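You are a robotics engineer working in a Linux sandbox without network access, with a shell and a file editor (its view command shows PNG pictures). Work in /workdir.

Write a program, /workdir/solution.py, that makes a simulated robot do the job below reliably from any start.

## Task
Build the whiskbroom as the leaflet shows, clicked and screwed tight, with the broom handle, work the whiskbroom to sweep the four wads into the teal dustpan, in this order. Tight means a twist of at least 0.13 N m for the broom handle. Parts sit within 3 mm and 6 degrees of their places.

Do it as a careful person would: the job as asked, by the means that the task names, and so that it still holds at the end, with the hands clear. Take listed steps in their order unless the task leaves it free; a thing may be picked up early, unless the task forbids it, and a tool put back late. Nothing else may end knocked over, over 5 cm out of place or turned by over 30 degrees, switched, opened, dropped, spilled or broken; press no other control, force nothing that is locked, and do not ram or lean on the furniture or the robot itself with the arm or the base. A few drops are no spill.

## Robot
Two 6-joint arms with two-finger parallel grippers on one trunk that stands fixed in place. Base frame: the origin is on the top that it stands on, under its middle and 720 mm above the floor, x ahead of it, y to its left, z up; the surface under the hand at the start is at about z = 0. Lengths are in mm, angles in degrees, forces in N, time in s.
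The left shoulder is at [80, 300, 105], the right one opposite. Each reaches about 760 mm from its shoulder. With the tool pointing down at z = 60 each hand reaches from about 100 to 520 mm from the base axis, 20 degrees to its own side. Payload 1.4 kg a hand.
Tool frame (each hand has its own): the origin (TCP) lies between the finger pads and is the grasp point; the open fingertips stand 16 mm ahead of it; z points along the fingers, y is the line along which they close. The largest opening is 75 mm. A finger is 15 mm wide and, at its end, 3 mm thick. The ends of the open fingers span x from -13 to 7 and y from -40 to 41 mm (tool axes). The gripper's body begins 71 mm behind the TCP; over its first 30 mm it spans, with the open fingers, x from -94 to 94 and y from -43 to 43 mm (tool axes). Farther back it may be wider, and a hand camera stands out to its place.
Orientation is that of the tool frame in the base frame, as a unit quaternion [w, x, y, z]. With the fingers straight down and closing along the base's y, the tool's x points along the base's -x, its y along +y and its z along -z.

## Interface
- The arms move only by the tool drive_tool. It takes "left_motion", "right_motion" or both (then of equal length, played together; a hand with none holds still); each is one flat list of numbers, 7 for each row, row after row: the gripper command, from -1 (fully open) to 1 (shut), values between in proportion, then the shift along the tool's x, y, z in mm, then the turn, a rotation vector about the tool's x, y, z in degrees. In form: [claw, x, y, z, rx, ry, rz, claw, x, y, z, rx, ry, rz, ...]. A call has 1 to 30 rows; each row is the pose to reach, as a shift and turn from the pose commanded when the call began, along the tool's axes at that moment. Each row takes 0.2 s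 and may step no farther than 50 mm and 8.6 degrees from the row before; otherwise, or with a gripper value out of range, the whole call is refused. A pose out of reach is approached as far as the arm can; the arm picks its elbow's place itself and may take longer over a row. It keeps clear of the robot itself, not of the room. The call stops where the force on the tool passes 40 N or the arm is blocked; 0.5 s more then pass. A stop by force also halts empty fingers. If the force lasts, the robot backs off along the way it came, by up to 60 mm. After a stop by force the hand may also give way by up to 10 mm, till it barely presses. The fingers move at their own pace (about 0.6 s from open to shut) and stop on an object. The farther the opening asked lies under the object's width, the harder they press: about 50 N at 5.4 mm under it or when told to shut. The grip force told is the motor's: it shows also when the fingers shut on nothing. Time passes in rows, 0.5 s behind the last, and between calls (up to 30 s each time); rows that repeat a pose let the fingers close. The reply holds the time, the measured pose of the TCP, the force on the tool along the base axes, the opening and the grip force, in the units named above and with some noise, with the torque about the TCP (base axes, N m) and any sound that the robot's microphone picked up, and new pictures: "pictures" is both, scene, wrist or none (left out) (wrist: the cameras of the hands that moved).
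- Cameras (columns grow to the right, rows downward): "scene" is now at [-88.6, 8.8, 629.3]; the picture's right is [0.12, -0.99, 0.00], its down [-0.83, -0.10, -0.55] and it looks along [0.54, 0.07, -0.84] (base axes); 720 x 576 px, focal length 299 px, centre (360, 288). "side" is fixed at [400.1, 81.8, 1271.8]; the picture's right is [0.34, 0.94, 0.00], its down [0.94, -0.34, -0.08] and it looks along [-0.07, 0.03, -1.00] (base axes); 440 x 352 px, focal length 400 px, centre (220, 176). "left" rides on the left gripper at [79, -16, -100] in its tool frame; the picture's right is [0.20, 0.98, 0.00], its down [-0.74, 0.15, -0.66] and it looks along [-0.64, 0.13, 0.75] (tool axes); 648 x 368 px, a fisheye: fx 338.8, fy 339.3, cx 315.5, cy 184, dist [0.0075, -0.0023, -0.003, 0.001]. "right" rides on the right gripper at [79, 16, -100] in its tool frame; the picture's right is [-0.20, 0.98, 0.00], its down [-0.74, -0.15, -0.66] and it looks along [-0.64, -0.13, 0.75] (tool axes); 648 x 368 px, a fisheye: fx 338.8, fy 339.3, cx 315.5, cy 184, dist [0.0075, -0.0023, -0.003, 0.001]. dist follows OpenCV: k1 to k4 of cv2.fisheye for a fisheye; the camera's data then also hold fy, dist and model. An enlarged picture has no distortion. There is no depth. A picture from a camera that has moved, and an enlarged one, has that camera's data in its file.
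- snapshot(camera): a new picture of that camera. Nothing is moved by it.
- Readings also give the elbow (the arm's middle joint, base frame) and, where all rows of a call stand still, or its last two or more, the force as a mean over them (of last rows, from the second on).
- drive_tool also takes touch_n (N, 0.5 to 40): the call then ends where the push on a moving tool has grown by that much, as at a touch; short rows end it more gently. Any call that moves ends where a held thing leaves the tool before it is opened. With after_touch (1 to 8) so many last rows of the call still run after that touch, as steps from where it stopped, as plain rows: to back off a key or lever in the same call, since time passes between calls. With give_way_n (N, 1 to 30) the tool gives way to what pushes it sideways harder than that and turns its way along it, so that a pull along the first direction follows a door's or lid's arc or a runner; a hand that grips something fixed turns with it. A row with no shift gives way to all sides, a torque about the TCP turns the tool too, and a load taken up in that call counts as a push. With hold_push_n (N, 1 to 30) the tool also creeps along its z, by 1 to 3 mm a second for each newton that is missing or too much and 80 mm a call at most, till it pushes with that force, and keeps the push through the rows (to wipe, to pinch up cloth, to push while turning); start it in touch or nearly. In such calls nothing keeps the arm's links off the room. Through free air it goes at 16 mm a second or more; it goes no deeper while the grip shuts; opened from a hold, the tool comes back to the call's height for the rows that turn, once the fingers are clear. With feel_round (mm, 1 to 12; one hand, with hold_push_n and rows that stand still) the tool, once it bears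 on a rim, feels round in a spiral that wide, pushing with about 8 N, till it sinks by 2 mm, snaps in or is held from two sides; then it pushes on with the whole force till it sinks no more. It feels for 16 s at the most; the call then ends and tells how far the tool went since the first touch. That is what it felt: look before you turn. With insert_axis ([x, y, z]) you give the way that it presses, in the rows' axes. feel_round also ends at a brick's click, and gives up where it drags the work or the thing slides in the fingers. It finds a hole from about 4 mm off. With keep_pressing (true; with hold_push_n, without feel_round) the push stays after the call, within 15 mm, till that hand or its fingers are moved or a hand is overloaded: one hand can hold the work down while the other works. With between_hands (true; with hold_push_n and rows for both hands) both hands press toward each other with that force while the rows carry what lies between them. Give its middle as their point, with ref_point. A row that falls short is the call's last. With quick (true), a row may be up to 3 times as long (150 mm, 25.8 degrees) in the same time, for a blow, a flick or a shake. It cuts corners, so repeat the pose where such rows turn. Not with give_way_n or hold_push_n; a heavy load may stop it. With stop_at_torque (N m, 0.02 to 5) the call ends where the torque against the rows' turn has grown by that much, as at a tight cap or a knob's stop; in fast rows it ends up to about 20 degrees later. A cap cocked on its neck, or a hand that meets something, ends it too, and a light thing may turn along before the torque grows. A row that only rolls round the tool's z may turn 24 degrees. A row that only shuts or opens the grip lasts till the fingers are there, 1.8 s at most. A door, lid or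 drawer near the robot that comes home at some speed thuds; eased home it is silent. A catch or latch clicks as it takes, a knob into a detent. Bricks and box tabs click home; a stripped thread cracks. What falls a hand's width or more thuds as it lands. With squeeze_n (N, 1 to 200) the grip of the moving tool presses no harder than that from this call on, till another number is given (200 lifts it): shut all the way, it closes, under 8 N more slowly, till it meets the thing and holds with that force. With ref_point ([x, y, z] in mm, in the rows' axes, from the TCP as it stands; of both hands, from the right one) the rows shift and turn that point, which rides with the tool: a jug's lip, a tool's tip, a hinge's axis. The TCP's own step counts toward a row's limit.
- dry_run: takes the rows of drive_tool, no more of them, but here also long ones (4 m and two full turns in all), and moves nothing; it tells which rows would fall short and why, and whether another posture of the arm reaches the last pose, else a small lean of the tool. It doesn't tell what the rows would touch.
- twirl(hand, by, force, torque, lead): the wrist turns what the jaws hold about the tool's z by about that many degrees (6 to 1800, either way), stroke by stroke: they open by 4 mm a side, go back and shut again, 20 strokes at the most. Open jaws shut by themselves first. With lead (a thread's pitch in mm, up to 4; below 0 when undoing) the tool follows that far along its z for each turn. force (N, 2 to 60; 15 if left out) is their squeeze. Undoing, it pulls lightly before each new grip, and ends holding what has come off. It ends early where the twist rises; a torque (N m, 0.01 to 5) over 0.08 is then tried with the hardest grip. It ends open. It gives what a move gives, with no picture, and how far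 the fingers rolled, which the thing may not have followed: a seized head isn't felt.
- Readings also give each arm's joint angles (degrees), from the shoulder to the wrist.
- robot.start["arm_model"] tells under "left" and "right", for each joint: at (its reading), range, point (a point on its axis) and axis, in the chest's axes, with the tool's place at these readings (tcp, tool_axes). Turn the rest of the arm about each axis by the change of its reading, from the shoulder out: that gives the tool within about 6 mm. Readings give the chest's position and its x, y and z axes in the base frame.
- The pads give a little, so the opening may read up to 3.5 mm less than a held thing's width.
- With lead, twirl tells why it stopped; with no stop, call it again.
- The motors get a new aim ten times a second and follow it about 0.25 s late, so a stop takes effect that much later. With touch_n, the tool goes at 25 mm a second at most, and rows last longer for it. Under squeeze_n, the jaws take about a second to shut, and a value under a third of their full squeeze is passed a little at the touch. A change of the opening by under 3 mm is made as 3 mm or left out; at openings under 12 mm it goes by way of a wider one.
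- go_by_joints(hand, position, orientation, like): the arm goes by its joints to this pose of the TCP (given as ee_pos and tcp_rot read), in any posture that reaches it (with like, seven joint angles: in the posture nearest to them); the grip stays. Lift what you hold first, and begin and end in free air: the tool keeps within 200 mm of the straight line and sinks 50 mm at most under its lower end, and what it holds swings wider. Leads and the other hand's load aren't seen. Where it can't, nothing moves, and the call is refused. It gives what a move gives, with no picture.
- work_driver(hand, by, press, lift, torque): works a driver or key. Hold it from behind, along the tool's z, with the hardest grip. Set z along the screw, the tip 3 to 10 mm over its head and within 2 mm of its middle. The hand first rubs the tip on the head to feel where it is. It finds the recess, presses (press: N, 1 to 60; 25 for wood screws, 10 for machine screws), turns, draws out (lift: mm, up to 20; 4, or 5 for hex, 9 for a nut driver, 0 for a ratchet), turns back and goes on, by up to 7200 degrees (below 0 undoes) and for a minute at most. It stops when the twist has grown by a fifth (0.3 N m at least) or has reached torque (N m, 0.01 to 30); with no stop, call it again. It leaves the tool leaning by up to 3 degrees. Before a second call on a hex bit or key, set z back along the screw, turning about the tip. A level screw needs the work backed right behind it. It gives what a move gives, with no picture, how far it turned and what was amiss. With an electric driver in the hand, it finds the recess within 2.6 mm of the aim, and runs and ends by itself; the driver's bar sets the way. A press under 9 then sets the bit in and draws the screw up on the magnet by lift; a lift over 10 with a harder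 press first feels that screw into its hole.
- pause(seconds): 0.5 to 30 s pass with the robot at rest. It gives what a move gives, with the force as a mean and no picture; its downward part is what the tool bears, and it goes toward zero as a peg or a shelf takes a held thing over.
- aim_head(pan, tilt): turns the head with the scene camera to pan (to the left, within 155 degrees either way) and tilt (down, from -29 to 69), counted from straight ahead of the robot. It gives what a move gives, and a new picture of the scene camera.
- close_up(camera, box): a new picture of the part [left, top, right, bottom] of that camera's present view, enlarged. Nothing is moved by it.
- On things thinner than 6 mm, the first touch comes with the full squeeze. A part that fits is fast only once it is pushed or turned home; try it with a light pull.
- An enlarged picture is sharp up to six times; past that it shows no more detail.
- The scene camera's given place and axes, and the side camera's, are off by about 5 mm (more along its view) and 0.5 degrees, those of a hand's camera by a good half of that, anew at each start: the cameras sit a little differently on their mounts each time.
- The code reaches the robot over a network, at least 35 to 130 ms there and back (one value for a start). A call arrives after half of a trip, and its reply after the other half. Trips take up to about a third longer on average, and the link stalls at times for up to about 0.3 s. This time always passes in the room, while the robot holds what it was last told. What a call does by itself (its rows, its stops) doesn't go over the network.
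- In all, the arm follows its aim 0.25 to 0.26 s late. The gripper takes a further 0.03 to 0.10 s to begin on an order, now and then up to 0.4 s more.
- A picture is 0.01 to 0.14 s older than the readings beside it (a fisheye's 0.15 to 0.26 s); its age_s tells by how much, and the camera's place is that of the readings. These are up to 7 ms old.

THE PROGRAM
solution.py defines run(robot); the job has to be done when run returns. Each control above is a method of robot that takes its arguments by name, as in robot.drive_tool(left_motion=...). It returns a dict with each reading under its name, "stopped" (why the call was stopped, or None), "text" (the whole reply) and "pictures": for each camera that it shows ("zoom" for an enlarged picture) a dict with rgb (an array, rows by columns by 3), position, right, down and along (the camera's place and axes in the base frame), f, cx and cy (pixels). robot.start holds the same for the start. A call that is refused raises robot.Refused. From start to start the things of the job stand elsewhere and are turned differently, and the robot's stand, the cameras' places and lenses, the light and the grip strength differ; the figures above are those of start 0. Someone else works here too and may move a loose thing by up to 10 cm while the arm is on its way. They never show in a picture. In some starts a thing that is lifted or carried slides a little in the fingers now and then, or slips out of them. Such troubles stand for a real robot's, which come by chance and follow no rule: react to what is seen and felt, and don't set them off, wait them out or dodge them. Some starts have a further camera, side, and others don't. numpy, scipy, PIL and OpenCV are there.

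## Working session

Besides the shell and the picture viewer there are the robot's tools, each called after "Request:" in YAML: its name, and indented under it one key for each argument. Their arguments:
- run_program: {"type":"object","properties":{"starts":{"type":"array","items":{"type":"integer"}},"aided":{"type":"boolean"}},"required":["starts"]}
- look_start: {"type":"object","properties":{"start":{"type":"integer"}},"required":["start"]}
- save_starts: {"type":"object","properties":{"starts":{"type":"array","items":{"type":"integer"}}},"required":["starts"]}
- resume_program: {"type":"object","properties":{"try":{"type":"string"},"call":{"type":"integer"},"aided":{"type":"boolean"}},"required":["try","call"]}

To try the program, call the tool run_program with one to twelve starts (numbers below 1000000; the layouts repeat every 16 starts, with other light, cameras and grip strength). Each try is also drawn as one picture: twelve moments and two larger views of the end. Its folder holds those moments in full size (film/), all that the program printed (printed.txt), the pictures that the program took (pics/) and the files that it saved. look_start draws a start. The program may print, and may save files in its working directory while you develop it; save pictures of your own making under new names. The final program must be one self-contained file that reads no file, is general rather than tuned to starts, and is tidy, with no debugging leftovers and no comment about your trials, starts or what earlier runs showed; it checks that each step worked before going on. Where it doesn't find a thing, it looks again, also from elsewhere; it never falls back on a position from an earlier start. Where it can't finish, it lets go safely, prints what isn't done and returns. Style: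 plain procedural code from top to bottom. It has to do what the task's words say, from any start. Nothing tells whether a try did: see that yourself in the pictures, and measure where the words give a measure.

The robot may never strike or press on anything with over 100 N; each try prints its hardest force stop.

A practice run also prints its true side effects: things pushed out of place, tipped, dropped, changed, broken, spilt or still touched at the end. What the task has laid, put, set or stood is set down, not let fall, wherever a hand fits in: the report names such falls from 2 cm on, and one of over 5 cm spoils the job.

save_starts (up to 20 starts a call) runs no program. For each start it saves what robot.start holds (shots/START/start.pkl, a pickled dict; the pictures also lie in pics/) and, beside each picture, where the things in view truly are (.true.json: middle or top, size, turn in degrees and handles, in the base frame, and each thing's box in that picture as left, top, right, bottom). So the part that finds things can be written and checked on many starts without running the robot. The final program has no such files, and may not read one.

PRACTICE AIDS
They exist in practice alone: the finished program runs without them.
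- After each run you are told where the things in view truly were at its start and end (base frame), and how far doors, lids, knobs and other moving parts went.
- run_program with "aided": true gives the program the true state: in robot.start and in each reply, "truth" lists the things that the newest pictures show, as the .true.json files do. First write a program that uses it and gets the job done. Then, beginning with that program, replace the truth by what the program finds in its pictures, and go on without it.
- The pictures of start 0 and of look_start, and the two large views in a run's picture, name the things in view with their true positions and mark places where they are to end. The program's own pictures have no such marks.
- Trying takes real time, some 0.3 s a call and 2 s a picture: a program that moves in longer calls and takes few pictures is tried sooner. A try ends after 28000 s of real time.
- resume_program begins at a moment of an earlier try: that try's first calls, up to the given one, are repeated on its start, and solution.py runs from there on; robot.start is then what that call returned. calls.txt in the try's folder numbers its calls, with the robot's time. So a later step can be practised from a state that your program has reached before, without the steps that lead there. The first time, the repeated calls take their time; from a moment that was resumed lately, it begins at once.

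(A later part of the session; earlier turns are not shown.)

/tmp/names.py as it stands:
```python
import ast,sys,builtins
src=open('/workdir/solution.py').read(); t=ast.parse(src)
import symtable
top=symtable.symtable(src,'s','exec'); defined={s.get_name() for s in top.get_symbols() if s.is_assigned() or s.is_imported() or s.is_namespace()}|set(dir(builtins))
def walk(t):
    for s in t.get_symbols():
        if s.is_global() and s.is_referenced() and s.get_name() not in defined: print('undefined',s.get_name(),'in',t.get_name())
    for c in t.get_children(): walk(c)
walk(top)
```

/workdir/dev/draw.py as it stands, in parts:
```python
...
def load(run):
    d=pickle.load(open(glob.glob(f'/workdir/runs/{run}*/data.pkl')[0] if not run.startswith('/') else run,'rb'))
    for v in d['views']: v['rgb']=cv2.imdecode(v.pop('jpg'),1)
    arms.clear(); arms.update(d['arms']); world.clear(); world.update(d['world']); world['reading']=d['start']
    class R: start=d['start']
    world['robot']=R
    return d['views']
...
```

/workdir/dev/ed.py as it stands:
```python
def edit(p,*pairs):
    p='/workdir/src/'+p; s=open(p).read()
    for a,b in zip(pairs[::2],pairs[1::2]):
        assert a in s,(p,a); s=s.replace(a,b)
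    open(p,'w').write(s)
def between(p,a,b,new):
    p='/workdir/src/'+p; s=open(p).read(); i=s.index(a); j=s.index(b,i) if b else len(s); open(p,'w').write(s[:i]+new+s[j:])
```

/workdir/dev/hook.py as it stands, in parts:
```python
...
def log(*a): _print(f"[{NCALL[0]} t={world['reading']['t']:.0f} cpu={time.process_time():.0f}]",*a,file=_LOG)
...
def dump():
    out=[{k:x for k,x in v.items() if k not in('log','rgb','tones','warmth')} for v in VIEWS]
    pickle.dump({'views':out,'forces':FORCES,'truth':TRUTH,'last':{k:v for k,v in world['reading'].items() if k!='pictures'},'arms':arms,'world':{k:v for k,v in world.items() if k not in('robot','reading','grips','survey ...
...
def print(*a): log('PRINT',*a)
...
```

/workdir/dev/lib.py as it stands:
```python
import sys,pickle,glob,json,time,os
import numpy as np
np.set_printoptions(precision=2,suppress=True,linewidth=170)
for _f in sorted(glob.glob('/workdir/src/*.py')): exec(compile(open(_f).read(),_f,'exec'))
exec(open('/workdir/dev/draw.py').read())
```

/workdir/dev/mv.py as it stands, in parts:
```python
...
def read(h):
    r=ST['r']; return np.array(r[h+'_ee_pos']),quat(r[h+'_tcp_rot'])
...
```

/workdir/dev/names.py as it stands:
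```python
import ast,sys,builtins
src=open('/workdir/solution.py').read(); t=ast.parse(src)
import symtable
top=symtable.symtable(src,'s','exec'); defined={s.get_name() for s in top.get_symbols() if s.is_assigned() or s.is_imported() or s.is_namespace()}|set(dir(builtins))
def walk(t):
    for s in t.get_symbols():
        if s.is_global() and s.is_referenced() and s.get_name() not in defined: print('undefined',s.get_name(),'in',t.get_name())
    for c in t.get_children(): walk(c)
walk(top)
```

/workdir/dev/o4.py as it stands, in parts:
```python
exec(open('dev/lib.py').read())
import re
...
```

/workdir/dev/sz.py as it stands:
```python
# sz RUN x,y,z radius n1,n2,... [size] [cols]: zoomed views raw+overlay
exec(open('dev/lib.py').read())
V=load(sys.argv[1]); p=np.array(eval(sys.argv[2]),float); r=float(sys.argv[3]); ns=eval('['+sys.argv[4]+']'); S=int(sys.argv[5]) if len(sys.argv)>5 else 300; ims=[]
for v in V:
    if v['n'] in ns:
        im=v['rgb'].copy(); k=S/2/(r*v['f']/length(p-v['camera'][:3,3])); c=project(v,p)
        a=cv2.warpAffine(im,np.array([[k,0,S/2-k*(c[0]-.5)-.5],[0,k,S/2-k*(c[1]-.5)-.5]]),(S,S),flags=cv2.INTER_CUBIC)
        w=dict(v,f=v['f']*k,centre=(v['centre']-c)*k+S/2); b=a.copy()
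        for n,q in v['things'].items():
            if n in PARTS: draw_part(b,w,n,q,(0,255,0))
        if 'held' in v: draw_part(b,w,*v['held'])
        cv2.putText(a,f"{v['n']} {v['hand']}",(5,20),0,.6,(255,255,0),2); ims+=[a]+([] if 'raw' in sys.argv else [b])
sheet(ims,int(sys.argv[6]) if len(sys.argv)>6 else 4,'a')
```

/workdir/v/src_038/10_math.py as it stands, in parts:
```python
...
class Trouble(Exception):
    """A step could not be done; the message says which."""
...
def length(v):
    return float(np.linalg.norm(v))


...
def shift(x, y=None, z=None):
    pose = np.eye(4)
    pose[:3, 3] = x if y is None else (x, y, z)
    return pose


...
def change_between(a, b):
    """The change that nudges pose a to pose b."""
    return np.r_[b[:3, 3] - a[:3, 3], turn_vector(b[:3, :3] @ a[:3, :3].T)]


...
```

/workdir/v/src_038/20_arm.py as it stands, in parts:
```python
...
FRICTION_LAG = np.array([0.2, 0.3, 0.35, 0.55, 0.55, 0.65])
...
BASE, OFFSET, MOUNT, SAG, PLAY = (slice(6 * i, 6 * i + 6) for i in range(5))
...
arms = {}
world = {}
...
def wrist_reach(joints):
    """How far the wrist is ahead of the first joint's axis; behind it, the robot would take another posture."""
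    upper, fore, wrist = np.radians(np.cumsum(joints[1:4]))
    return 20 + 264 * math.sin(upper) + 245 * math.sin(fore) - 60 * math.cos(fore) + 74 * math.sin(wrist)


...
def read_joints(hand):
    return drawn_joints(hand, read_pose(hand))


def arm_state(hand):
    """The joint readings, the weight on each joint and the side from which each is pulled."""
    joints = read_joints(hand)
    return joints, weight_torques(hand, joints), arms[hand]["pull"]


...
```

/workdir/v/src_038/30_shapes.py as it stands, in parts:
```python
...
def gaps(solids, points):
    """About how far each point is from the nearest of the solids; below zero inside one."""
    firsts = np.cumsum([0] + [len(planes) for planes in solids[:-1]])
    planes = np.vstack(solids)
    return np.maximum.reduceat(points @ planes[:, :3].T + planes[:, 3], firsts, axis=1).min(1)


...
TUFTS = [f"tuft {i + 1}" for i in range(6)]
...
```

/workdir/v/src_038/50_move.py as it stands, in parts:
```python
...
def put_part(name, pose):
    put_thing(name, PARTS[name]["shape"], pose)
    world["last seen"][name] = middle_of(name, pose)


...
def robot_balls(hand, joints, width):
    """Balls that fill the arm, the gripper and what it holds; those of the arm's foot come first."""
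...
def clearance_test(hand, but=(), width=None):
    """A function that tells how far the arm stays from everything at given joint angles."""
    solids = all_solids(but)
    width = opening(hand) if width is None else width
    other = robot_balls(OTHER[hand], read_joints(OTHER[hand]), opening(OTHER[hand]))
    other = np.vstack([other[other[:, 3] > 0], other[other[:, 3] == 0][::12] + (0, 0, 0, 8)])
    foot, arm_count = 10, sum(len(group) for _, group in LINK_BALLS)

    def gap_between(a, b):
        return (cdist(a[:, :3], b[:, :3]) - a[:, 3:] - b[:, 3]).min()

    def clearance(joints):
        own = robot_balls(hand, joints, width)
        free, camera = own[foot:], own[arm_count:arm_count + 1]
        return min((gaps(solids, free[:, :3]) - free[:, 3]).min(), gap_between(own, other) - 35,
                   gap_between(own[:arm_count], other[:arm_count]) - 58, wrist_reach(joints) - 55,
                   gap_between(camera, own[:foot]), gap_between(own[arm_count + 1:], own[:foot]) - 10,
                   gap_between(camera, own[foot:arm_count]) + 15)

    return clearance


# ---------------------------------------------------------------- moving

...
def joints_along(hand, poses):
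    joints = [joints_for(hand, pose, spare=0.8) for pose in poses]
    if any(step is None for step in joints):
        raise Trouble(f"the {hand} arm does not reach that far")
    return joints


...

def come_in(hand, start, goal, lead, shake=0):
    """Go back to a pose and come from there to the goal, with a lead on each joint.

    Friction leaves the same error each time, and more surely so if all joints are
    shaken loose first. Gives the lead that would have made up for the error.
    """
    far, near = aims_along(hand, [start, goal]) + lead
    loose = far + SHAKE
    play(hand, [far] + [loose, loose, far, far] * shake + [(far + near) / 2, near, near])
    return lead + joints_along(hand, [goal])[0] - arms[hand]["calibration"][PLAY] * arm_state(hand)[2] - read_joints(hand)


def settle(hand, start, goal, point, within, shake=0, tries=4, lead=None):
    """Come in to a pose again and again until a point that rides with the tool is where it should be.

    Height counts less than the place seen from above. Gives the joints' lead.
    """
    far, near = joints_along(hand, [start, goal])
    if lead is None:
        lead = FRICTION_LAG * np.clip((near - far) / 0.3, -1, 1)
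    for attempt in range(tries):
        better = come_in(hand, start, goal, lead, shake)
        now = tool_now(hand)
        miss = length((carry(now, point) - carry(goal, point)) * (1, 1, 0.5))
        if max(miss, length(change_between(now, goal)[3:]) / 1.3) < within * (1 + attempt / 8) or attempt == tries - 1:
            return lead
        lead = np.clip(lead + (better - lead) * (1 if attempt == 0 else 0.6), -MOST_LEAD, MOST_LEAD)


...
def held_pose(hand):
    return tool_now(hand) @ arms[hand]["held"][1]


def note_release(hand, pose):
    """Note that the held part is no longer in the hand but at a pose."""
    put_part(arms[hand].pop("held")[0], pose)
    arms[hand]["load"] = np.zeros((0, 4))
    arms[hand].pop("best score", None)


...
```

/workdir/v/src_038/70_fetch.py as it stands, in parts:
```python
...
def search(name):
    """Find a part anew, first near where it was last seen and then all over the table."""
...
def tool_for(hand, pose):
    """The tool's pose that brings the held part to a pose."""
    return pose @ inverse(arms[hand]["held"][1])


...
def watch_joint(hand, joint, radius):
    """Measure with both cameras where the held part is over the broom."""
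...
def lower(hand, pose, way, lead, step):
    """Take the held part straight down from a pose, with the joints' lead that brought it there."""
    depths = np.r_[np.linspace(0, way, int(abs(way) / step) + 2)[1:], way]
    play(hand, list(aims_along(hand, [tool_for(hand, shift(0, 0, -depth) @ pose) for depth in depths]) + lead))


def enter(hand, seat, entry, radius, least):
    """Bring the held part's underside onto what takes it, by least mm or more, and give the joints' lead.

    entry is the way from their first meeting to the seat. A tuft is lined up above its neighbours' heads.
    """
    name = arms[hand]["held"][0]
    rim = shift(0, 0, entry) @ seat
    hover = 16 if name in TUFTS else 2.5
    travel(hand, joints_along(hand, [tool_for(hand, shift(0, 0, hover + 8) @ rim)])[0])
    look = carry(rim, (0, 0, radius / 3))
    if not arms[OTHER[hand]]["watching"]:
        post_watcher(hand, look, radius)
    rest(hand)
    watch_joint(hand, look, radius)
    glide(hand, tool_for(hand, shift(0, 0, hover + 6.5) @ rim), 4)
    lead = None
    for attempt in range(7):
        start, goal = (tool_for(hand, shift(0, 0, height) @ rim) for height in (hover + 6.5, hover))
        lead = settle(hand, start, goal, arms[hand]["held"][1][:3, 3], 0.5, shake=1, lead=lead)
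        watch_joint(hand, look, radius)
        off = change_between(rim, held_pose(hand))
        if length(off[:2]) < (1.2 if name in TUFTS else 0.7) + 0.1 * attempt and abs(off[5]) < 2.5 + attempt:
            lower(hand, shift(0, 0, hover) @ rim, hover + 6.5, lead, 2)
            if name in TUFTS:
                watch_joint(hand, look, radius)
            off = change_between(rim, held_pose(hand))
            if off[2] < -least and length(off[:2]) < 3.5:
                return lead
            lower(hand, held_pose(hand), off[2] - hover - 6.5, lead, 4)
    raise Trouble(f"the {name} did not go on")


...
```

```bash
cd /workdir && cat > /tmp/e.py <<'E'
exec(open('/workdir/dev/ed.py').read())
edit('50_move.py','''def come_in(''','''def shortfall(hand, pose):
    """By how much each joint falls short of bringing the tool to a pose."""
    return joints_along(hand, [pose])[0] - arms[hand]["calibration"][PLAY] * arm_state(hand)[2] - read_joints(hand)


def come_in(''','''    return lead + joints_along(hand, [goal])[0] - arms[hand]["calibration"][PLAY] * arm_state(hand)[2] - read_joints(hand)
''','''    return lead + shortfall(hand, goal)
''','''        lead = FRICTION_LAG * np.clip((near - far) / 0.3, -1, 1)
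''','''        lead = FRICTION_LAG * np.clip((near - far) / 0.3, -1, 1) + (0 if shake else 0.75 * shortfall(hand, start))
''','''    """Come in to a pose again and again until''','''    """Come in to a pose from start, where the tool is, again and again until''')
between('50_move.py','    def clearance(joints):','# ---------------------------------------------------------------- moving','''    def gap_to_itself(own):
        camera = own[arm_count:arm_count + 1]
        return min(gap_between(camera, own[:foot]), gap_between(own[arm_count + 1:], own[:foot]) - 10,
                   gap_between(camera, own[foot:arm_count]) + 15)

    def clearance(joints):
        own = robot_balls(hand, joints, width)
        folded = gap_to_itself(own)
        if folded < 50:
            as_read = robot_balls(hand, joints - arms[hand]["calibration"][OFFSET], width)
            folded = min(folded, gap_to_itself(as_read) - 2)
        return min((gaps(solids, own[foot:, :3]) - own[foot:, 3]).min(), gap_between(own, other) - 35,
                   gap_between(own[:arm_count], other[:arm_count]) - 58, wrist_reach(joints) - 55, folded)

    return clearance


''')
edit('50_move.py','''    """A function that tells how far the arm stays from everything at given joint angles."""''','''    """A function that tells how far the arm stays from everything at given joint angles.

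    The robot keeps the arm off itself by the joints' readings, so those count as well as the true angles.
    """''')
E
python /tmp/e.py; grep -n "def settle" -A6 src/50_move.py; awk -F'[][ ]' '$2>=262 && $2<=345' runs/038_start191/log.txt | cut -c1-150; echo; awk -F'[][ ]' '$2>=345 && $2<=530' runs/038_start191/log.txt | cut -c1-150
```

```text
254:def settle(hand, start, goal, point, within, shake=0, tries=4, lead=None):
255-    """Come in to a pose from start, where the tool is, again and again until a point that rides with the tool is where it should be.
256-
257-    Height counts less than the place seen from above. Gives the joints' lead.
258-    """
259-    far, near = joints_along(hand, [start, goal])
260-    if lead is None:
[263 t=476 cpu=67] check_hold [ 1.8  0.1 -0.2  0.  -0.9 -0.3] at [  0.5  63.1 115.1] share 0.78 [0.74, 0.68]
[266 t=480 cpu=67] check_hold [-0.9 -0.1  0.4  0.  -0.1 -0.9] at [ -1.5  64.5 101.2] share 0.76 [0.65, 0.73]
[271 t=491 cpu=68] settle 4 [-0.6  2.3 -1.2] [ 0.   0.3 -0.1]
[273 t=491 cpu=68] check_hold [ 0.8  0.2 -0.5  0.1  0.1 -0.1] at [ -0.8  66.  113.6] share 0.81 [0.64, 0.74]
[277 t=500 cpu=68] settle 4 [ 0.8 -0.3 -0.6] [-0.2  0.1  0.1]
[279 t=500 cpu=68] check_hold [-0.3 -0.1  0.2 -0.   0.1  0.1] at [  0.9  63.2 116.8] share 0.81 [0.57, 0.75]
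[282 t=504 cpu=69] check_hold [-0.2 -0.   0.3  0.1 -0.3 -0.1] at [ -0.5  63.5 101.9] share 0.79 [0.56, 0.74]
[284 t=508 cpu=69] settle 1 [-0.  -0.2 -0.5] [ 0.   0.1 -0.1]
[286 t=508 cpu=69] check_hold [ 0.4  0.1 -0.4 -0.   0.2 -0.1] at [ -0.8  63.1 114.2] share 0.80 [0.65, 0.73]
[289 t=512 cpu=69] check_hold [-1.1 -0.2  0.5 -0.  -0.1 -0. ] at [ -1.2  64.5 101.2] share 0.79 [0.68, 0.74]
[294 t=523 cpu=69] settle 4 [-2.4 -1.1 -0.2] [-0.2  0.  -0.4]
[296 t=523 cpu=70] check_hold [ 0.7  0.1 -0.5 -0.1  0.3 -0.8] at [ -2.3  63.4 115. ] share 0.81 [0.69, 0.71]
[300 t=532 cpu=70] settle 4 [ 0.6  0.5 -0.4] [ 0.2 -0.3  0.1]
[302 t=532 cpu=70] check_hold [-0.2  0.1  0.1 -0.   0.  -0.1] at [  0.2  63.3 116.6] share 0.80 [0.6, 0.69]
[305 t=536 cpu=70] check_hold [-1.  -0.2  0.5  0.1 -0.2  0. ] at [ -0.6  65.1 100.7] share 0.78 [0.69, 0.75]
[310 t=547 cpu=70] settle 4 [-0.  -0.5 -0.3] [-0.1  0.   0.2]
[312 t=547 cpu=71] check_hold [ 0.6  0.1 -0.2 -0.   0.1  0.2] at [  0.   63.4 116.5] share 0.81 [0.59, 0.72]
[315 t=551 cpu=72] check_hold [ 0.6  0.1 -0.1  0.  -0.1  0. ] at [ 1.3 64.1 97.2] share 0.73 [0.68, 0.8]
[316 t=555 cpu=72] PRINT the tuft 6 did not go on
[318 t=557 cpu=72] get_clear left None
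[319 t=558 cpu=72] get_clear right None
[328 t=570 cpu=75] check_hold [-0.5 -0.1 -0.  -0.1  0.3 -0. ] at [  2.   60.6 125.9] share 0.74 [0.59, 0.67]
[333 t=581 cpu=75] settle 4 [ 1.8 -2.   2.4] [-0.3 -0.5 -0. ]
[335 t=581 cpu=77] check_hold [ 0.1  0.  -0.2  0.1  0.1 -0.1] at [  2.1  61.7 119.3] share 0.73 [0.58, 0.7]
[339 t=591 cpu=77] settle 4 [-0.4  1.  -0.1] [0.4 0.3 0.2]
[341 t=591 cpu=79] check_hold [ 0.2  0.1 -0.2  0.1 -0.1 -0.2] at [ -0.3  65.3 116. ] share 0.72 [0.62, 0.76]
[345 t=602 cpu=79] settle 4 [-0.5 -0.   0.7] [-0.  -0.   0.1]

[345 t=602 cpu=79] settle 4 [-0.5 -0.   0.7] [-0.  -0.   0.1]
[347 t=602 cpu=80] check_hold [ 0.4  0.   0.4 -0.1 -0.2  0.1] at [ -0.7  63.9 117.8] share 0.76 [0.6, 0.74]
[350 t=607 cpu=82] check_hold [-1.1 -0.3  0.5 -0.  -0.2  0.2] at [ -0.8  63.7 101.3] share 0.71 [0.69, 0.74]
[354 t=617 cpu=82] settle 3 [ 0.1  0.3 -0.5] [-0.   0.2 -0.1]
[356 t=617 cpu=84] check_hold [ 1.1  0.3 -0.6  0.1  0.2 -0. ] at [  0.1  64.6 114.5] share 0.72 [0.55, 0.76]
[359 t=622 cpu=86] check_hold [-3.2 -0.6  1.8  0.1 -0.1  1.4] at [ -2.   64.4 102.2] share 0.73 [0.67, 0.74]
[363 t=633 cpu=86] settle 3 [-0.2  0.3 -0.1] [ 0.4 -0.1  0. ]
[365 t=633 cpu=88] check_hold [ 2.4  0.5 -1.6 -0.   0.1 -0.3] at [  0.8  63.8 114. ] share 0.76 [0.67, 0.73]
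[368 t=638 cpu=89] check_hold [-1.  -0.2  2.2  0.  -0.3  0.1] at [ -1.4  65.  103. ] share 0.68 [0.71, 0.76]
[372 t=648 cpu=89] settle 3 [-0.2  0.3  0.9] [-0.1 -0.1 -0.1]
[374 t=648 cpu=91] check_hold [ 1.   0.3 -1.8  0.1  0.4  0.1] at [ -0.4  64.7 114.3] share 0.75 [0.67, 0.74]
[377 t=653 cpu=93] check_hold [-2.  -0.4  0.1 -0.2  0.7  0.8] at [ -2.6  63.9 102.3] share 0.68 [0.62, 0.75]
[381 t=664 cpu=93] settle 3 [-0.1  0.3  0.6] [-0.2 -0.   0.2]
[383 t=664 cpu=95] check_hold [ 1.1  0.3 -0.2  0.1 -0.5  2.3] at [  0.2  64.  115.5] share 0.78 [0.62, 0.76]
[386 t=669 cpu=96] check_hold [-0.3 -0.2  1.2 -0.2  0.   0.2] at [ 0.4 64.  94. ] share 0.77 [0.66, 0.77]
[394 t=684 cpu=97] settle 2 [ 0.3  0.6 -0.1] [-0.  -0.   0.2]
[395 t=687 cpu=97] HEARD snap
[395 t=687 cpu=97] push left True
[397 t=690 cpu=97] CHECKPOINT tuft 6 421 MB 02:11
[398 t=693 cpu=97] plan_move right shoulder ('h66 l7 lo', np.int64(10), array([ -0.,   0., 101.]), np.True_)
[406 t=705 cpu=100] best_pose shoulder (array([ -60.8, -315.3,   24.3]), 'tilt', 92, 'yaw', 120, np.float64(0.76))
[406 t=705 cpu=100] plan_move right shoulder ('h66 l7 lo', np.int64(10), array([ -0.,   0., 101.]), np.True_)
[412 t=715 cpu=100] settle 1 [-0.5 -0.2 -0.3] [-0.1  0.3 -0.1]
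[413 t=716 cpu=100] take right shoulder [0.0, 8.3]
[423 t=737 cpu=103] check_hold [ 0.3 -0.8  0.5 -0.1 -0.2  1.2] at [  2.4  -2.1 128.4] share 0.57 [0.69, 0.0]
[428 t=748 cpu=103] settle 4 [-0.5 -0.1  0.1] [0.1 0.2 0.1]
[430 t=748 cpu=103] check_hold [ 0.6 -1.3  0.4  0.1 -1.2  0.4] at [ -0.7  -1.  116.9] share 0.55 [0.72, 0.0]
[433 t=755 cpu=103] settle 3 [-0.3 -0.4 -0.2] [-0.2 -0.2 -0.3]
[435 t=755 cpu=103] check_hold [ 0.1 -0.2  0.1 -0.1 -0.1  0.1] at [  0.   -0.4 115.9] share 0.58 [0.61, 0.0]
[441 t=767 cpu=103] settle 4 [-0.3 -0.8 -1.6] [-0.3  0.2  0.1]
[443 t=767 cpu=104] check_hold [ 0.3 -0.1  0.1  0.   0.1 -0.2] at [ -0.3  -1.  114.6] share 0.59 [0.51, 0.0]
[447 t=777 cpu=104] settle 4 [0.4 1.7 1.9] [ 0.3 -0.2 -0.2]
[449 t=777 cpu=104] check_hold [-0.1 -0.1 -0.   0.  -0.4  0.3] at [  0.5   1.5 117.9] share 0.58 [0.55, 0.0]
[453 t=786 cpu=104] settle 4 [ 0.2 -0.6 -1.3] [-0.3  0.  -0. ]
[455 t=786 cpu=104] check_hold [-0.  -0.2 -0.1 -0.1  0.8 -0.1] at [  0.2  -0.9 114.6] share 0.57 [0.6, 0.0]
[461 t=798 cpu=104] settle 4 [0.7 0.8 0.2] [-0.  -0.1 -0.2]
[463 t=798 cpu=105] check_hold [-0.2  1.9 -0.3  0.3  1.4 -0.8] at [  0.2   2.9 116.3] share 0.56 [0.66, 0.85]
[467 t=807 cpu=105] settle 4 [ 0.3 -1.6 -0.2] [-0.6 -0.1  0.1]
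[469 t=807 cpu=106] check_hold [ 0.1  0.   0.1  0.  -0.1 -0.1] at [  0.3  -2.  115.8] share 0.54 [0.54, 0.75]
[469 t=807 cpu=106] PRINT the shoulder did not go on
[470 t=810 cpu=106] get_clear left None
[472 t=813 cpu=106] get_clear right None
[481 t=826 cpu=107] check_hold [ 0.5  0.   0.1 -0.1 -0.7 -0.2] at [  0.1  -1.4 124.8] share 0.59 [0.4, 0.5]
[484 t=832 cpu=107] settle 2 [-0.1 -0.2  0.1] [0.4 0.1 0.2]
[486 t=832 cpu=108] check_hold [-0.8  0.5 -0.1  0.1  0.3  0.2] at [ -0.6   0.3 116.3] share 0.55 [0.6, 0.0]
[491 t=844 cpu=108] plan_move right shoulder ('h90 l45 lo', np.int64(30), array([  0.,   0., 102.]), np.True_)
[500 t=860 cpu=109] settle 3 [-0.4  0.1 -2.5] [0.1 0.2 0. ]
[501 t=861 cpu=109] take right shoulder [0.0, 28.4]
[502 t=864 cpu=109] HEARD snap
[502 t=864 cpu=109] push right True
[504 t=867 cpu=109] TRUTH shoulder (array([  1.,   0., 139.]), 'yaw', 180.0, 'tilt', 0, 'bar', [416.0, 40.0, 95.0], 0)
[505 t=868 cpu=109] CHECKPOINT shoulder 421 MB 02:15
[505 t=868 cpu=109] plan_move right collar ('h23 l39 lo', np.int64(29), array([  0.,   0., 155.]), np.True_)
[515 t=890 cpu=113] best_pose collar (array([   1.9, -189. ,    9.3]), 'tilt', 0, 'yaw', 59, np.float64(0.92))
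[515 t=890 cpu=113] plan_move right collar ('h29 l36 lo', np.int64(29), array([  0.,   0., 155.]), np.True_)
[522 t=902 cpu=114] settle 2 [ 0.4  1.2 -0.7] [0.  0.2 0.2]
[523 t=904 cpu=114] take right collar [0.0, 26.3]
```

```bash
cd /workdir && python dev/sz.py 038_start191 0,63.75,104 24 265,266,281,282,288,289,304,305,358,359,385,386 230 6
```

```text
(no output)
```

View /workdir/v/a.png

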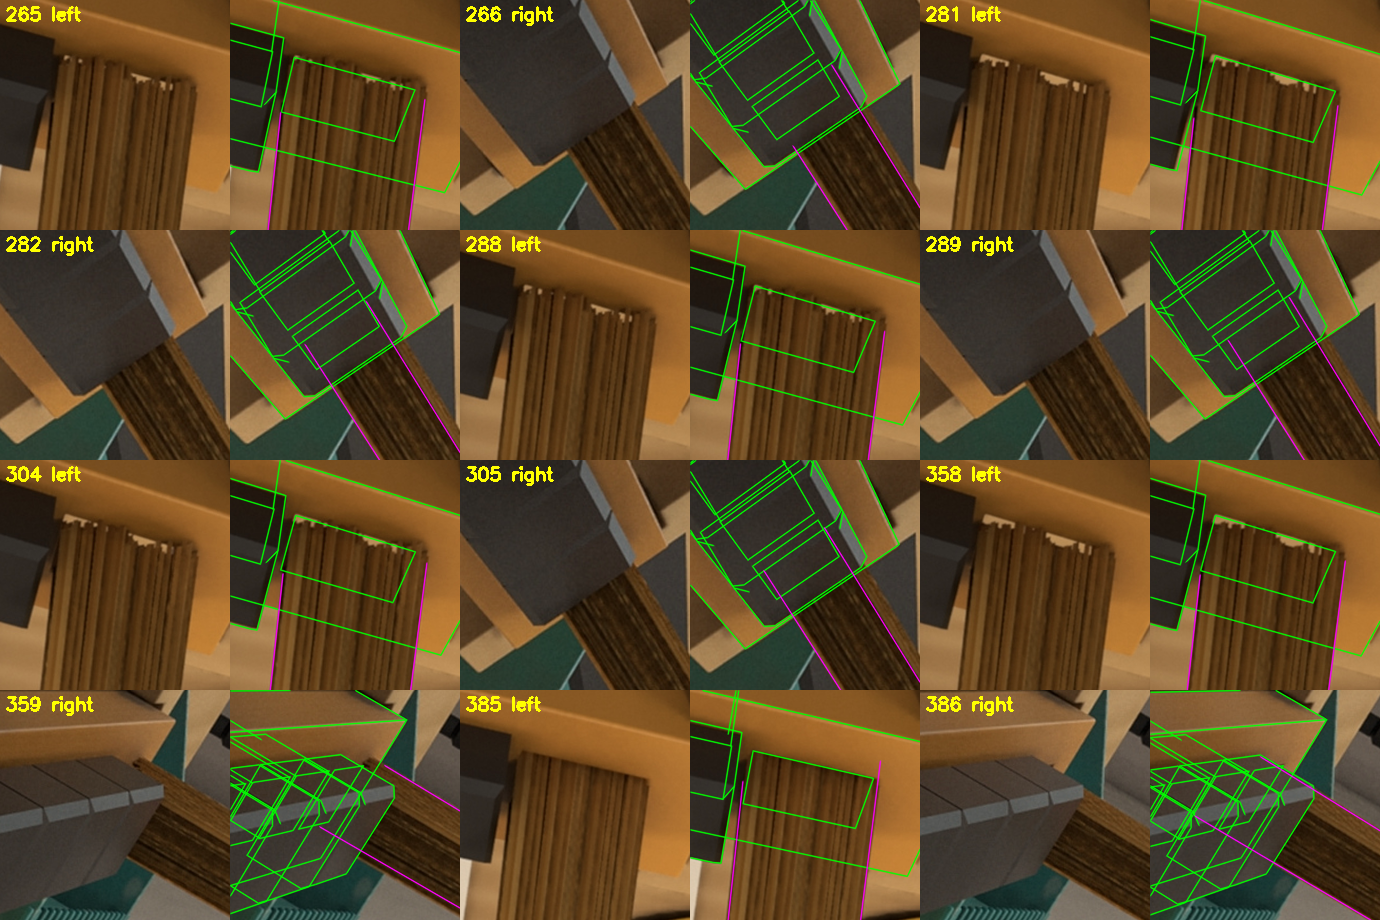

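```bash
cd /workdir && cat > dev/s10.py <<'E'
import glob,re,sys,numpy as np
SL=[25.5*(i-2.5) for i in range(6)]
rows=[]
for r in sorted(glob.glob(sys.argv[1])):
    prev=None; name=''; out=''
    for l in open(r+'/log.txt'):
        if ' take ' in l: name=' '.join(l.split()[4:7]); out+=' |'+name[0]+name[-1] if 'tuft' in name else ''
        m=re.search(r'check_hold .* at \[([^\]]*)\]',l)
        if m and 'tuft' in name:
            p=np.array(m.group(1).split(),float); y=min(SL,key=lambda s:abs(s-p[1])); p[1]-=y
            if p[2]<106 and abs(p[0])<10 and prev is not None:
                ok=p[2]<97; rows.append((ok,*prev[:2],*p[:2])); out+=' +' if ok else ' (%.1f %.1f>%.1f %.1f)'%(*prev[:2],*p[:2])
            prev=p
    print(r[5:],out)
R=np.array(rows)
for ok in (1,0):
    A=R[R[:,0]==ok,1:]; print(ok,len(A),A.mean(0).round(2),A.std(0).round(2))
E
python dev/s10.py 'runs/03[678]*'
```

```text
036_start128  |l1 + |r2 + |r3 +
036_start130  |l1 (-0.2 -0.3>-1.9 0.8) + |r2 + |r3 +
036_start131  |l1 + |l2 + |r3 + |l4 + |l5 + |l6 +
036_start137  |l1 (-0.5 0.2>0.0 1.8) + |l2 + |r3 + |l4 + |l5 + |l6 +
036_start139  |l1 + |l2 + |l3 + |l4 + |l5 + |l6 +
036_start141  |l1 + |l2 + |l3 + |l4 + |l5 + |l6 +
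037_start160  |l1 + |l2 (-0.4 0.5>-2.0 1.5) + |r3 + |l4 + |l5 + |l6 +
037_start161  |l1 + |l2 + |r3 + |l4 + |l5 (-0.0 -0.5>-1.9 1.0) + |l6 (0.6 -1.0>-1.9 1.0) +
037_start162  |l1 (-0.2 0.2>-2.1 1.2) + |r2 +
037_start165  |l1 + |l2 + |r3 + |l4 + |l5 + |l6 +
037_start166  |l1 + |l2 + |r3 + |l4 (-1.0 -0.4>-1.8 0.1) (-0.9 -0.2>-2.4 1.6) + |l5 (-0.5 -0.6>-2.8 0.0) (-0.0 1.0>-0.7 2.0) (-0.6 0.4>-1.2 0.5) (-0.2 1.1>-1.0 1.0) + |l6 +
037_start167  |l1 + |l2 + |r3 + |l4 + |l5 + |l6 +
037_start169  |l1 + |l2 + |r3 + |l4 + |l5 + |l6 +
037_start173  |l1 + |r2 + |r3 + |l4 + |l5 + |l6 +
038_start178  |l1 + |r2 + |r3 + |l4 + |l5 + |l6 +
038_start180  |l1 + |r2 + |r3 |r3 + |l4 + |l5 + |l6 +
038_start182  |l1 + |l2 + |r3 + |l4 + |l5 + |l6 +
038_start184  |l1 + |l2 + |r3 + |l4 + |l5 + |l6 +
038_start186  |l1 (-0.2 0.6>-2.1 1.7) (0.5 0.7>0.3 2.4) + |l2 + |r3 + |l4 + |l5 + |l6 +
038_start188  |l1 + |r2 + |r3 (0.8 0.0>-1.4 2.4) + |l4 + |l5 + |l6 (-0.5 0.5>-1.7 1.5) +
038_start190  |l1 + |r2 + |r3 + |l4 + |l5 + |l6 +
038_start191  |l1 + |l2 + |r3 + |l4 + |l5 + |l6 (0.5 -0.6>-1.5 0.8) (0.9 -0.5>-0.5 -0.2) (-0.8 -0.6>-1.2 0.8) (0.2 -0.5>-0.6 1.3) (0.0 -0.4>1.3 0.3) (-0.7 0.1>-0.8 -0.0) (0.1 0.8>-2.0 0.7) (0.8 0.0>-1.4 1.2) (-0.4 1.0>-2.6 0.1) +
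1 122 [-0.17  0.02  0.   -0.08] [0.51 0.55 0.35 0.39]
0 25 [-0.11  0.06 -1.36  1.02] [0.54 0.59 0.93 0.72]
```

```bash
cd /workdir && cat > /tmp/e.py <<'E'
exec(open('/workdir/dev/ed.py').read())
edit('50_move.py','''    """Come in to a pose from start, where the tool is, again and again until a point that rides with the tool is where it should be.
''','''    """Come in from where the tool is to a goal, again and again until a point that rides with it is in place.
''')
between('70_fetch.py','    lead = None\n    for attempt in range(7):','    raise Trouble(f"the {name} did not go on")','''    lead, aside, within = None, np.zeros(2), 1.2 if name in TUFTS + ["shoulder"] else 0.7
    for attempt in range(7):
        over = shift(*aside, hover) @ rim
        lead = settle(hand, tool_for(hand, shift(0, 0, 6.5) @ over), tool_for(hand, over), arms[hand]["held"][1][:3, 3],
                      0.5, shake=1, lead=lead)
        watch_joint(hand, look, radius)
        off = change_between(over, held_pose(hand))
        if length(off[:2]) < within + 0.1 * attempt and abs(off[5]) < 2.5 + attempt:
            lower(hand, over, hover + 6.5, lead, 2)
            if name in TUFTS:
                watch_joint(hand, look, radius)
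            off = change_between(rim, held_pose(hand))
            if off[2] < -least and length(off[:2]) < 3.5:
                return lead
            aside = np.clip(aside - 0.5 * off[:2], -within, within)
            lower(hand, held_pose(hand), off[2] - hover - 6.5, lead, 4)
''')
edit('70_fetch.py','''    entry is the way from their first meeting to the seat. A tuft is lined up above its neighbours' heads.
''','''    entry is the way from their first meeting to the seat. A tuft is lined up above its neighbours' heads.
    After a miss, the aim makes up for the side to which the part drifted.
''')
E
python /tmp/e.py; grep -n "def change_between" -A6 src/10_math.py; python dev/sv.py 038_start191 420 486 0.42 5
```

```text
105:def change_between(a, b):
106-    """The change that nudges pose a to pose b."""
107-    return np.r_[b[:3, 3] - a[:3, 3], turn_vector(b[:3, :3] @ a[:3, :3].T)]
108-
109-
110-def frame(origin, z, x):
111-    """The pose with this origin and z axis whose x axis is nearest to x."""
11
```

View /workdir/v/a.png

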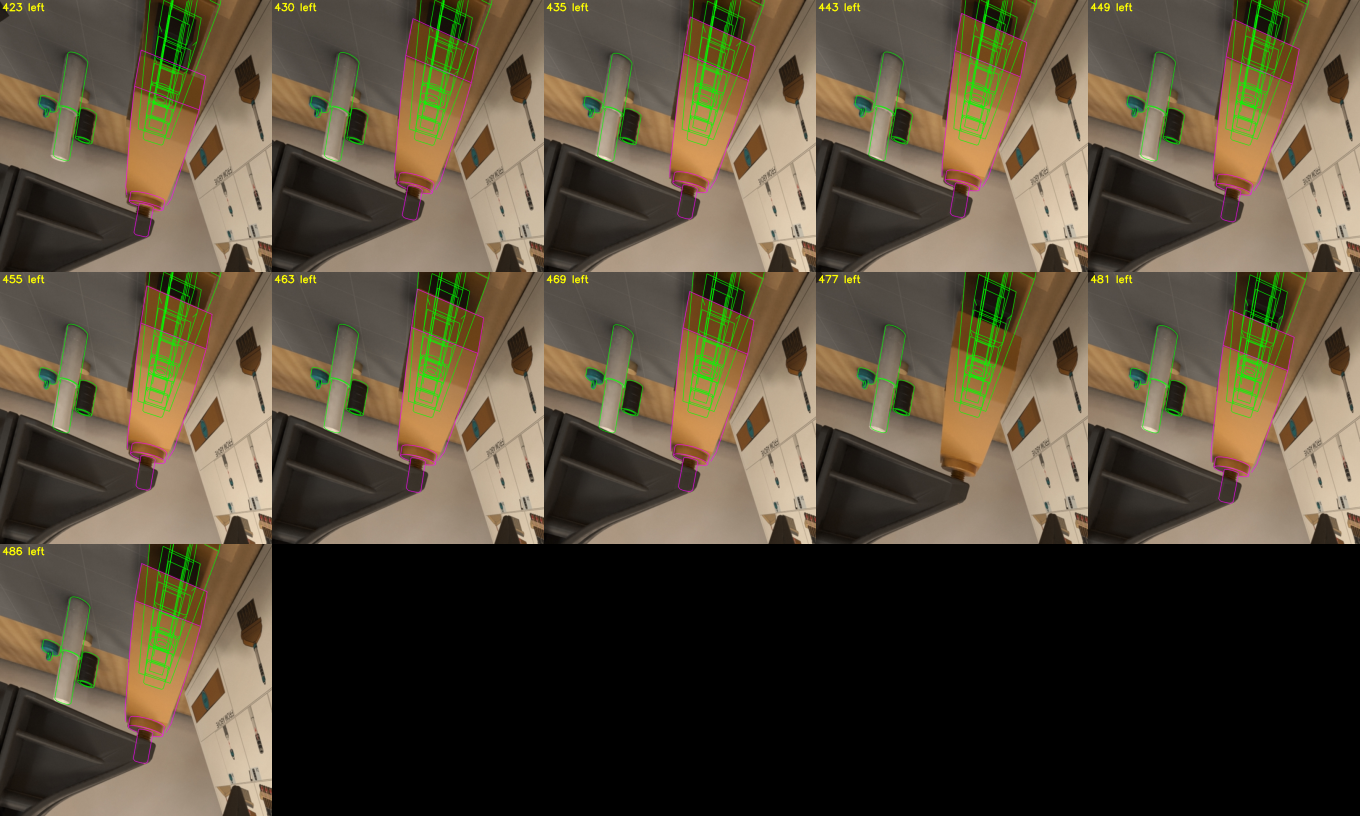

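```bash
cd /workdir && cat mk; python - <<'E'
import pickle,numpy as np
exec(open('dev/lib.py').read())
d=pickle.load(open('runs/038_start178/data.pkl','rb'))
n,done,a,w,t=pickle.load(open('runs/038_start178/ck_broom.pkl','rb'))
N=616
for h,k,aim,row,j,F,M,stop in d['forces']:
    if k<=N: a[h]['aim']=aim; a[h]['claw']=row[0]; last=k
v=[v for v in d['views'] if v['n']<=N][-1]; print(v['n'],last,list(v['things']))
a['left'].pop('held'); a['left']['load']=np.zeros((0,4)); a['left'].pop('best score',0); a['left']['calibration']=v['calibration']
world.update(w); put_part('broom',v['things']['broom'])
pickle.dump((N,done,a,w,t),open('runs/038_start178/ck_corner.pkl','wb'))
E
sed -n 612,618p runs/038_start178/calls.txt; ./mk e10 038_start178 corner; python dev/names.py
```

```text
#!/usr/bin/env python3
import sys,glob,base64,zlib,pickle
src=''.join(open(f).read() for f in sorted(glob.glob('/workdir/src/*.py')))
res=''
if len(sys.argv)>2:
    raw=open(glob.glob(f'/workdir/runs/{sys.argv[2]}*/ck_{sys.argv[3]}.pkl')[0],'rb').read(); res=base64.b64encode(zlib.compress(raw)).decode(); print('resume at call',pickle.loads(raw)[0])
src+=open('/workdir/dev/hook.py').read()+open(f'/workdir/dev/{sys.argv[1]}.py').read()+f'\nRESUME={res!r}\n'
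open('/workdir/solution.py','w').write(src)
exec(src.replace("open('log.txt','w',buffering=1)",'None'))
616 613 ['table', 'mat', 'posts', 'holders', 'room', 'wall', "edge's space", "cloth's space", 'leaflet', 'dustpan', 'amber wad', 'red wad', 'purple wad', 'green wad', 'broom', "dustpan's space"]
612 1215.3 s close_up
613 1218.7 s drive_tool
614 1219.8 s pause
615 1219.9 s close_up
616 1220.0 s close_up
617 1223.8 s drive_tool
618 1224.9 s pause
resume at call 616
```

Request:
resume_program:
  try: "038_start178"
  call: 616
  aided: true

```text
start 178: the program ran to its end; ended at 1733 s after 272 calls; force stops 0; side effects: none; picture: runs/039_start178/film.png
truly, at the start (base frame, mm): bristle bar middle [365.0, 40.0, 95.0], turned -90.0 degrees; broom collar middle [418.0, -165.0, 6.0], turned -141.0 degrees; grip sleeve middle [197.0, -178.0, 33.0], turned -138.0 degrees; bristle tuft middle [325.0, 315.0, 58.0], turned -90.0 degrees; bristle tuft middle [325.0, 255.0, 58.0], turned -90.0 degrees; bristle tuft middle [325.0, 195.0, 58.0], turned -90.0 degrees; bristle tuft middle [215.0, 315.0, 58.0], turned -90.0 degrees; bristle tuft middle [215.0, 255.0, 58.0], turned -90.0 degrees; bristle tuft middle [215.0, 195.0, 58.0], turned -90.0 degrees; broom shoulder middle [350.0, -173.0, 47.0], turned -90.0 degrees; broom handle middle [270.0, -150.0, 67.0], turned -90.0 degrees; hanging cap middle [335.0, -289.0, 13.0], turned -55.0 degrees; teal dustpan middle [466.0, 480.0, 32.0], turned 176.0 degrees; small yellow t-shirt middle [556.0, 229.0, 32.0], its own corners (two of the hem, then the upper outer ends) [[477.0, 225.0, 1.0], [549.0, 233.0, 1.0], [605.0, 131.0, 1.0], [501.0, 306.0, 1.0]], the middle of its top edge [640.0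, 206.0, 5.0], 21% lying open; whiskbroom leaflet middle [553.0, -160.0, 133.0], turned -90.0 degrees; orange tissue wad middle [273.0, 424.0, 13.0], turned 143.0 degrees
truly, at the end (base frame, mm): bristle bar middle [176.0, 30.0, 24.0], turned -90.0 degrees; broom collar middle [242.0, 30.0, 23.0], turned -89.0 degrees; grip sleeve middle [331.0, 30.0, 21.0], turned 87.0 degrees; bristle tuft middle [145.0, 94.0, 25.0], turned -90.0 degrees; bristle tuft middle [145.0, 68.0, 25.0], turned -90.0 degrees; bristle tuft middle [145.0, 43.0, 25.0], turned -90.0 degrees; bristle tuft middle [145.0, -34.0, 25.0], turned -90.0 degrees; bristle tuft middle [145.0, -8.0, 25.0], turned -90.0 degrees; bristle tuft middle [145.0, 17.0, 25.0], turned -90.0 degrees; broom shoulder middle [220.0, 30.0, 24.0], turned -90.0 degrees; broom handle middle [305.0, 30.0, 22.0], turned 90.0 degrees; hanging cap middle [369.0, 30.0, 21.0], turned -90.0 degrees; teal dustpan middle [451.0, 520.0, 32.0], turned 180.0 degrees; red tissue wad middle [403.0, 507.0, 17.0], turned 50.0 degrees; orange tissue wad middle [412.0, 457.0, 17.0], turned 153.0 degrees; purple tissue wad middle [411.0, 540.0, 18.0], turned -55.0 degrees
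```

```bash
cd /workdir; grep -v "settle\|best_pose" runs/039_start178/log.txt | sed -e 's/array//g; s/np.float64//g' | cut -c1-260
```

```text
[625 t=1232 cpu=5] survey_wads left (True, [([-147.,    6.]), ([0., 0.]), ([1., 2.]), ([3., 0.]), ([ 5., -1.])], (([ 37.+65.j,  45.+15.j,  36.-17.j, 121.-86.j]), ([0.  , 0.  , 0.  , 2.72]), ([ 96., 441.]), 177))
[633 t=1244 cpu=10] plan_move left broom ('h-121 l28 hi', np.int64(21), ([ 10., 480.,  70.]), np.True_)
[640 t=1258 cpu=10] take left broom [19.6, 38.5]
[642 t=1263 cpu=10] CHECKPOINT broom 218 MB 03:19
[642 t=1263 cpu=11] plan_stroke None
[642 t=1263 cpu=11] plan_stroke None
[645 t=1270 cpu=13] check_hold [-0.3 -0.2 -2.  -0.3 -0.5  0.1] at [-289.1  -13.9   36. ] share 0.62 [-1.0]
[649 t=1277 cpu=14] set_down left 
[649 t=1277 cpu=14] put_aside left None
[659 t=1295 cpu=16] survey_wads left (True, [([4., 2.]), ([ 2., -1.]), ([2., 2.]), ([4., 0.]), ([ 4., -1.])], (([ 39.+66.j,  48.+14.j,  39.-17.j, 123.-86.j]), ([0.  , 0.  , 0.  , 2.68]), ([ 97., 441.]), 176))
[659 t=1295 cpu=16] plan_move left dustpan ('h-3 l21 lo', np.int64(26), ([ 85., 480.,   0.]), np.True_)
[672 t=1313 cpu=21] plan_move left dustpan ('h-4 l24 lo', np.int64(26), ([ 85., 480.,   0.]), np.True_)
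[679 t=1324 cpu=21] take left dustpan [21.8, 38.5]
[683 t=1329 cpu=22] check_hold [-0.4 -0.2 -0.1  0.  -0.   0.7] at [ 83.2 478.2  18.7] share 0.64 [-1.0]
[687 t=1336 cpu=22] set_down left 
[687 t=1336 cpu=22] move_dustpan None
[697 t=1354 cpu=24] survey_wads left (True, [([4., 2.]), ([1., 0.]), ([2., 2.]), ([ 4., -0.]), ([3., 0.])], (([ 41.+64.j,  49.+14.j,  39.-18.j, 125.-86.j]), ([0.  , 0.  , 0.  , 2.65]), ([ 85., 480.]), 180))
[705 t=1368 cpu=29] plan_move left broom ('h5 l5 lo', np.int64(21), ([ 10., 480.,  70.]), np.True_)
[709 t=1376 cpu=29] PRINT the broom is not where it was seen
[710 t=1377 cpu=29] get_clear left None
[711 t=1378 cpu=29] get_clear right None
[722 t=1396 cpu=30] survey_wads left (True, [([3., 1.]), ([ 0., -0.]), ([1., 1.]), ([ 2., -1.]), ([ 4., -1.])], (([ 39.+65.j,  47.+15.j,  38.-17.j, 122.-86.j]), ([0.  , 0.  , 0.  , 2.69]), ([ 84., 481.]), 180))
[731 t=1409 cpu=35] plan_move left broom ('h-160 l13 hi', np.int64(21), ([ 10., 480.,  70.]), np.True_)
[738 t=1422 cpu=35] take left broom [19.6, 38.5]
[740 t=1427 cpu=35] CHECKPOINT broom 302 MB 03:22
[740 t=1427 cpu=36] plan_stroke None
[740 t=1427 cpu=36] plan_stroke None
[743 t=1432 cpu=38] check_hold [ 0.1 -0.2  2.1 -0.5  0.9  0.1] at [-266.6  -11.1   42.8] share 0.61 [-1.0]
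[747 t=1439 cpu=38] set_down left 
[747 t=1439 cpu=38] put_aside left None
[757 t=1455 cpu=40] survey_wads left (True, [([5., 2.]), ([1., 0.]), ([2., 2.]), ([ 4., -0.]), ([4., 0.])], (([ 41.+64.j,  48.+14.j,  39.-17.j, 125.-86.j]), ([0.  , 0.  , 0.  , 2.65]), ([ 84., 480.]), 180))
[757 t=1455 cpu=40] plan_move left dustpan ('h-0 l24 lo', np.int64(26), ([ 85., 480.,   0.]), np.True_)
[774 t=1481 cpu=47] plan_move left dustpan ('h-0 l24 lo', np.int64(26), ([ 85., 480.,   0.]), np.True_)
[782 t=1497 cpu=47] take left dustpan [21.8, 38.5]
[786 t=1502 cpu=48] check_hold [-0.2 -0.5  0.1 -0.1 -0.3  0.1] at [ 83.2 479.7  19. ] share 0.65 [-1.0]
[790 t=1509 cpu=48] set_down left 
[790 t=1509 cpu=48] move_dustpan None
[799 t=1523 cpu=50] survey_wads left (True, [([4., 2.]), ([0., 0.]), ([2., 2.]), ([3., 0.]), ([ 2., -0.])], (([ 40.+65.j,  48.+14.j,  40.-18.j, 124.-85.j]), ([0.  , 0.  , 0.  , 2.65]), ([ 84., 480.]), -180))
[807 t=1536 cpu=55] plan_move left broom ('h4 l5 lo', np.int64(21), ([ 10., 480.,  70.]), np.True_)
[812 t=1556 cpu=56] PRINT the broom is not where it was seen
[813 t=1557 cpu=56] get_clear left None
[814 t=1558 cpu=56] get_clear right None
[824 t=1576 cpu=57] survey_wads left (True, [([4., 2.]), ([1., 0.]), ([2., 2.]), ([3., 0.]), ([ 2., -0.])], (([ 40.+65.j,  48.+15.j,  40.-17.j, 125.-85.j]), ([0.  , 0.  , 0.  , 2.62]), ([ 84., 480.]), 180))
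[833 t=1591 cpu=63] plan_move left broom ('h-160 l13 hi', np.int64(21), ([ 10., 480.,  70.]), np.True_)
[840 t=1604 cpu=63] take left broom [19.6, 38.5]
[842 t=1610 cpu=63] CHECKPOINT broom 324 MB 03:26
[842 t=1610 cpu=64] plan_stroke [(([-67., 614.,   4.]), 111), (([-60., 593.,   4.]), 112), (([-52., 571.,  12.]), 114)]
[846 t=1625 cpu=66] check_hold [-0.2  1.9  0.5  1.1  0.2 -0.1] at [-71.7 612.   47.3] share 0.72 [-1.0]
[856 t=1654 cpu=69] survey_wads right (True, [([  6., -13.]), ([ 2., -5.]), ([  4., -13.]), ([ 4., -1.]), ([ 4., -1.])], (([ 41.+51.j,  48.+10.j,  40.-32.j, 124.-68.j]), ([0.  , 0.  , 0.  , 1.42]), ([ 82., 481.]), -180))
[856 t=1654 cpu=69] plan_stroke [(([-88., 483.,   4.]), 5), (([-62., 483.,   6.]), 0), (([ 20., 483.,  14.]), 0)]
[859 t=1660 cpu=70] check_hold [ 0.  -0.3 -0.1 -0.   0.  -0.3] at [-92.2 482.6  45.7] share 0.65 [-1.0]
[866 t=1677 cpu=72] survey_wads right (True, [([  6., -13.]), ([ 3., -4.]), ([  4., -15.]), ([-75., -13.]), ([ 4., -1.])], (([41.+51.j, 47.+10.j, 40.-33.j, 46.-80.j]), ([0., 0., 0., 0.]), ([ 82., 481.]), -180))
[871 t=1700 cpu=74] check_hold [-0.1  0.9 -0.7  0.5 -0.3 -0.3] at [-264.1   -8.8   36. ] share 0.62 [-1.0]
[875 t=1708 cpu=74] set_down left 
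[875 t=1708 cpu=74] put_aside left None
[885 t=1724 cpu=77] survey_wads left (True, [([5., 1.]), ([2., 1.]), ([4., 2.]), ([ 4., -1.]), ([ 4., -1.])], (([40.+65.j, 46.+15.j, 40.-17.j, 46.-74.j]), ([0., 0., 0., 0.]), ([ 82., 481.]), -180))
[885 t=1724 cpu=77] ALL DONE
[886 t=1726 cpu=77] get_clear left None
[888 t=1733 cpu=77] get_clear right None
```

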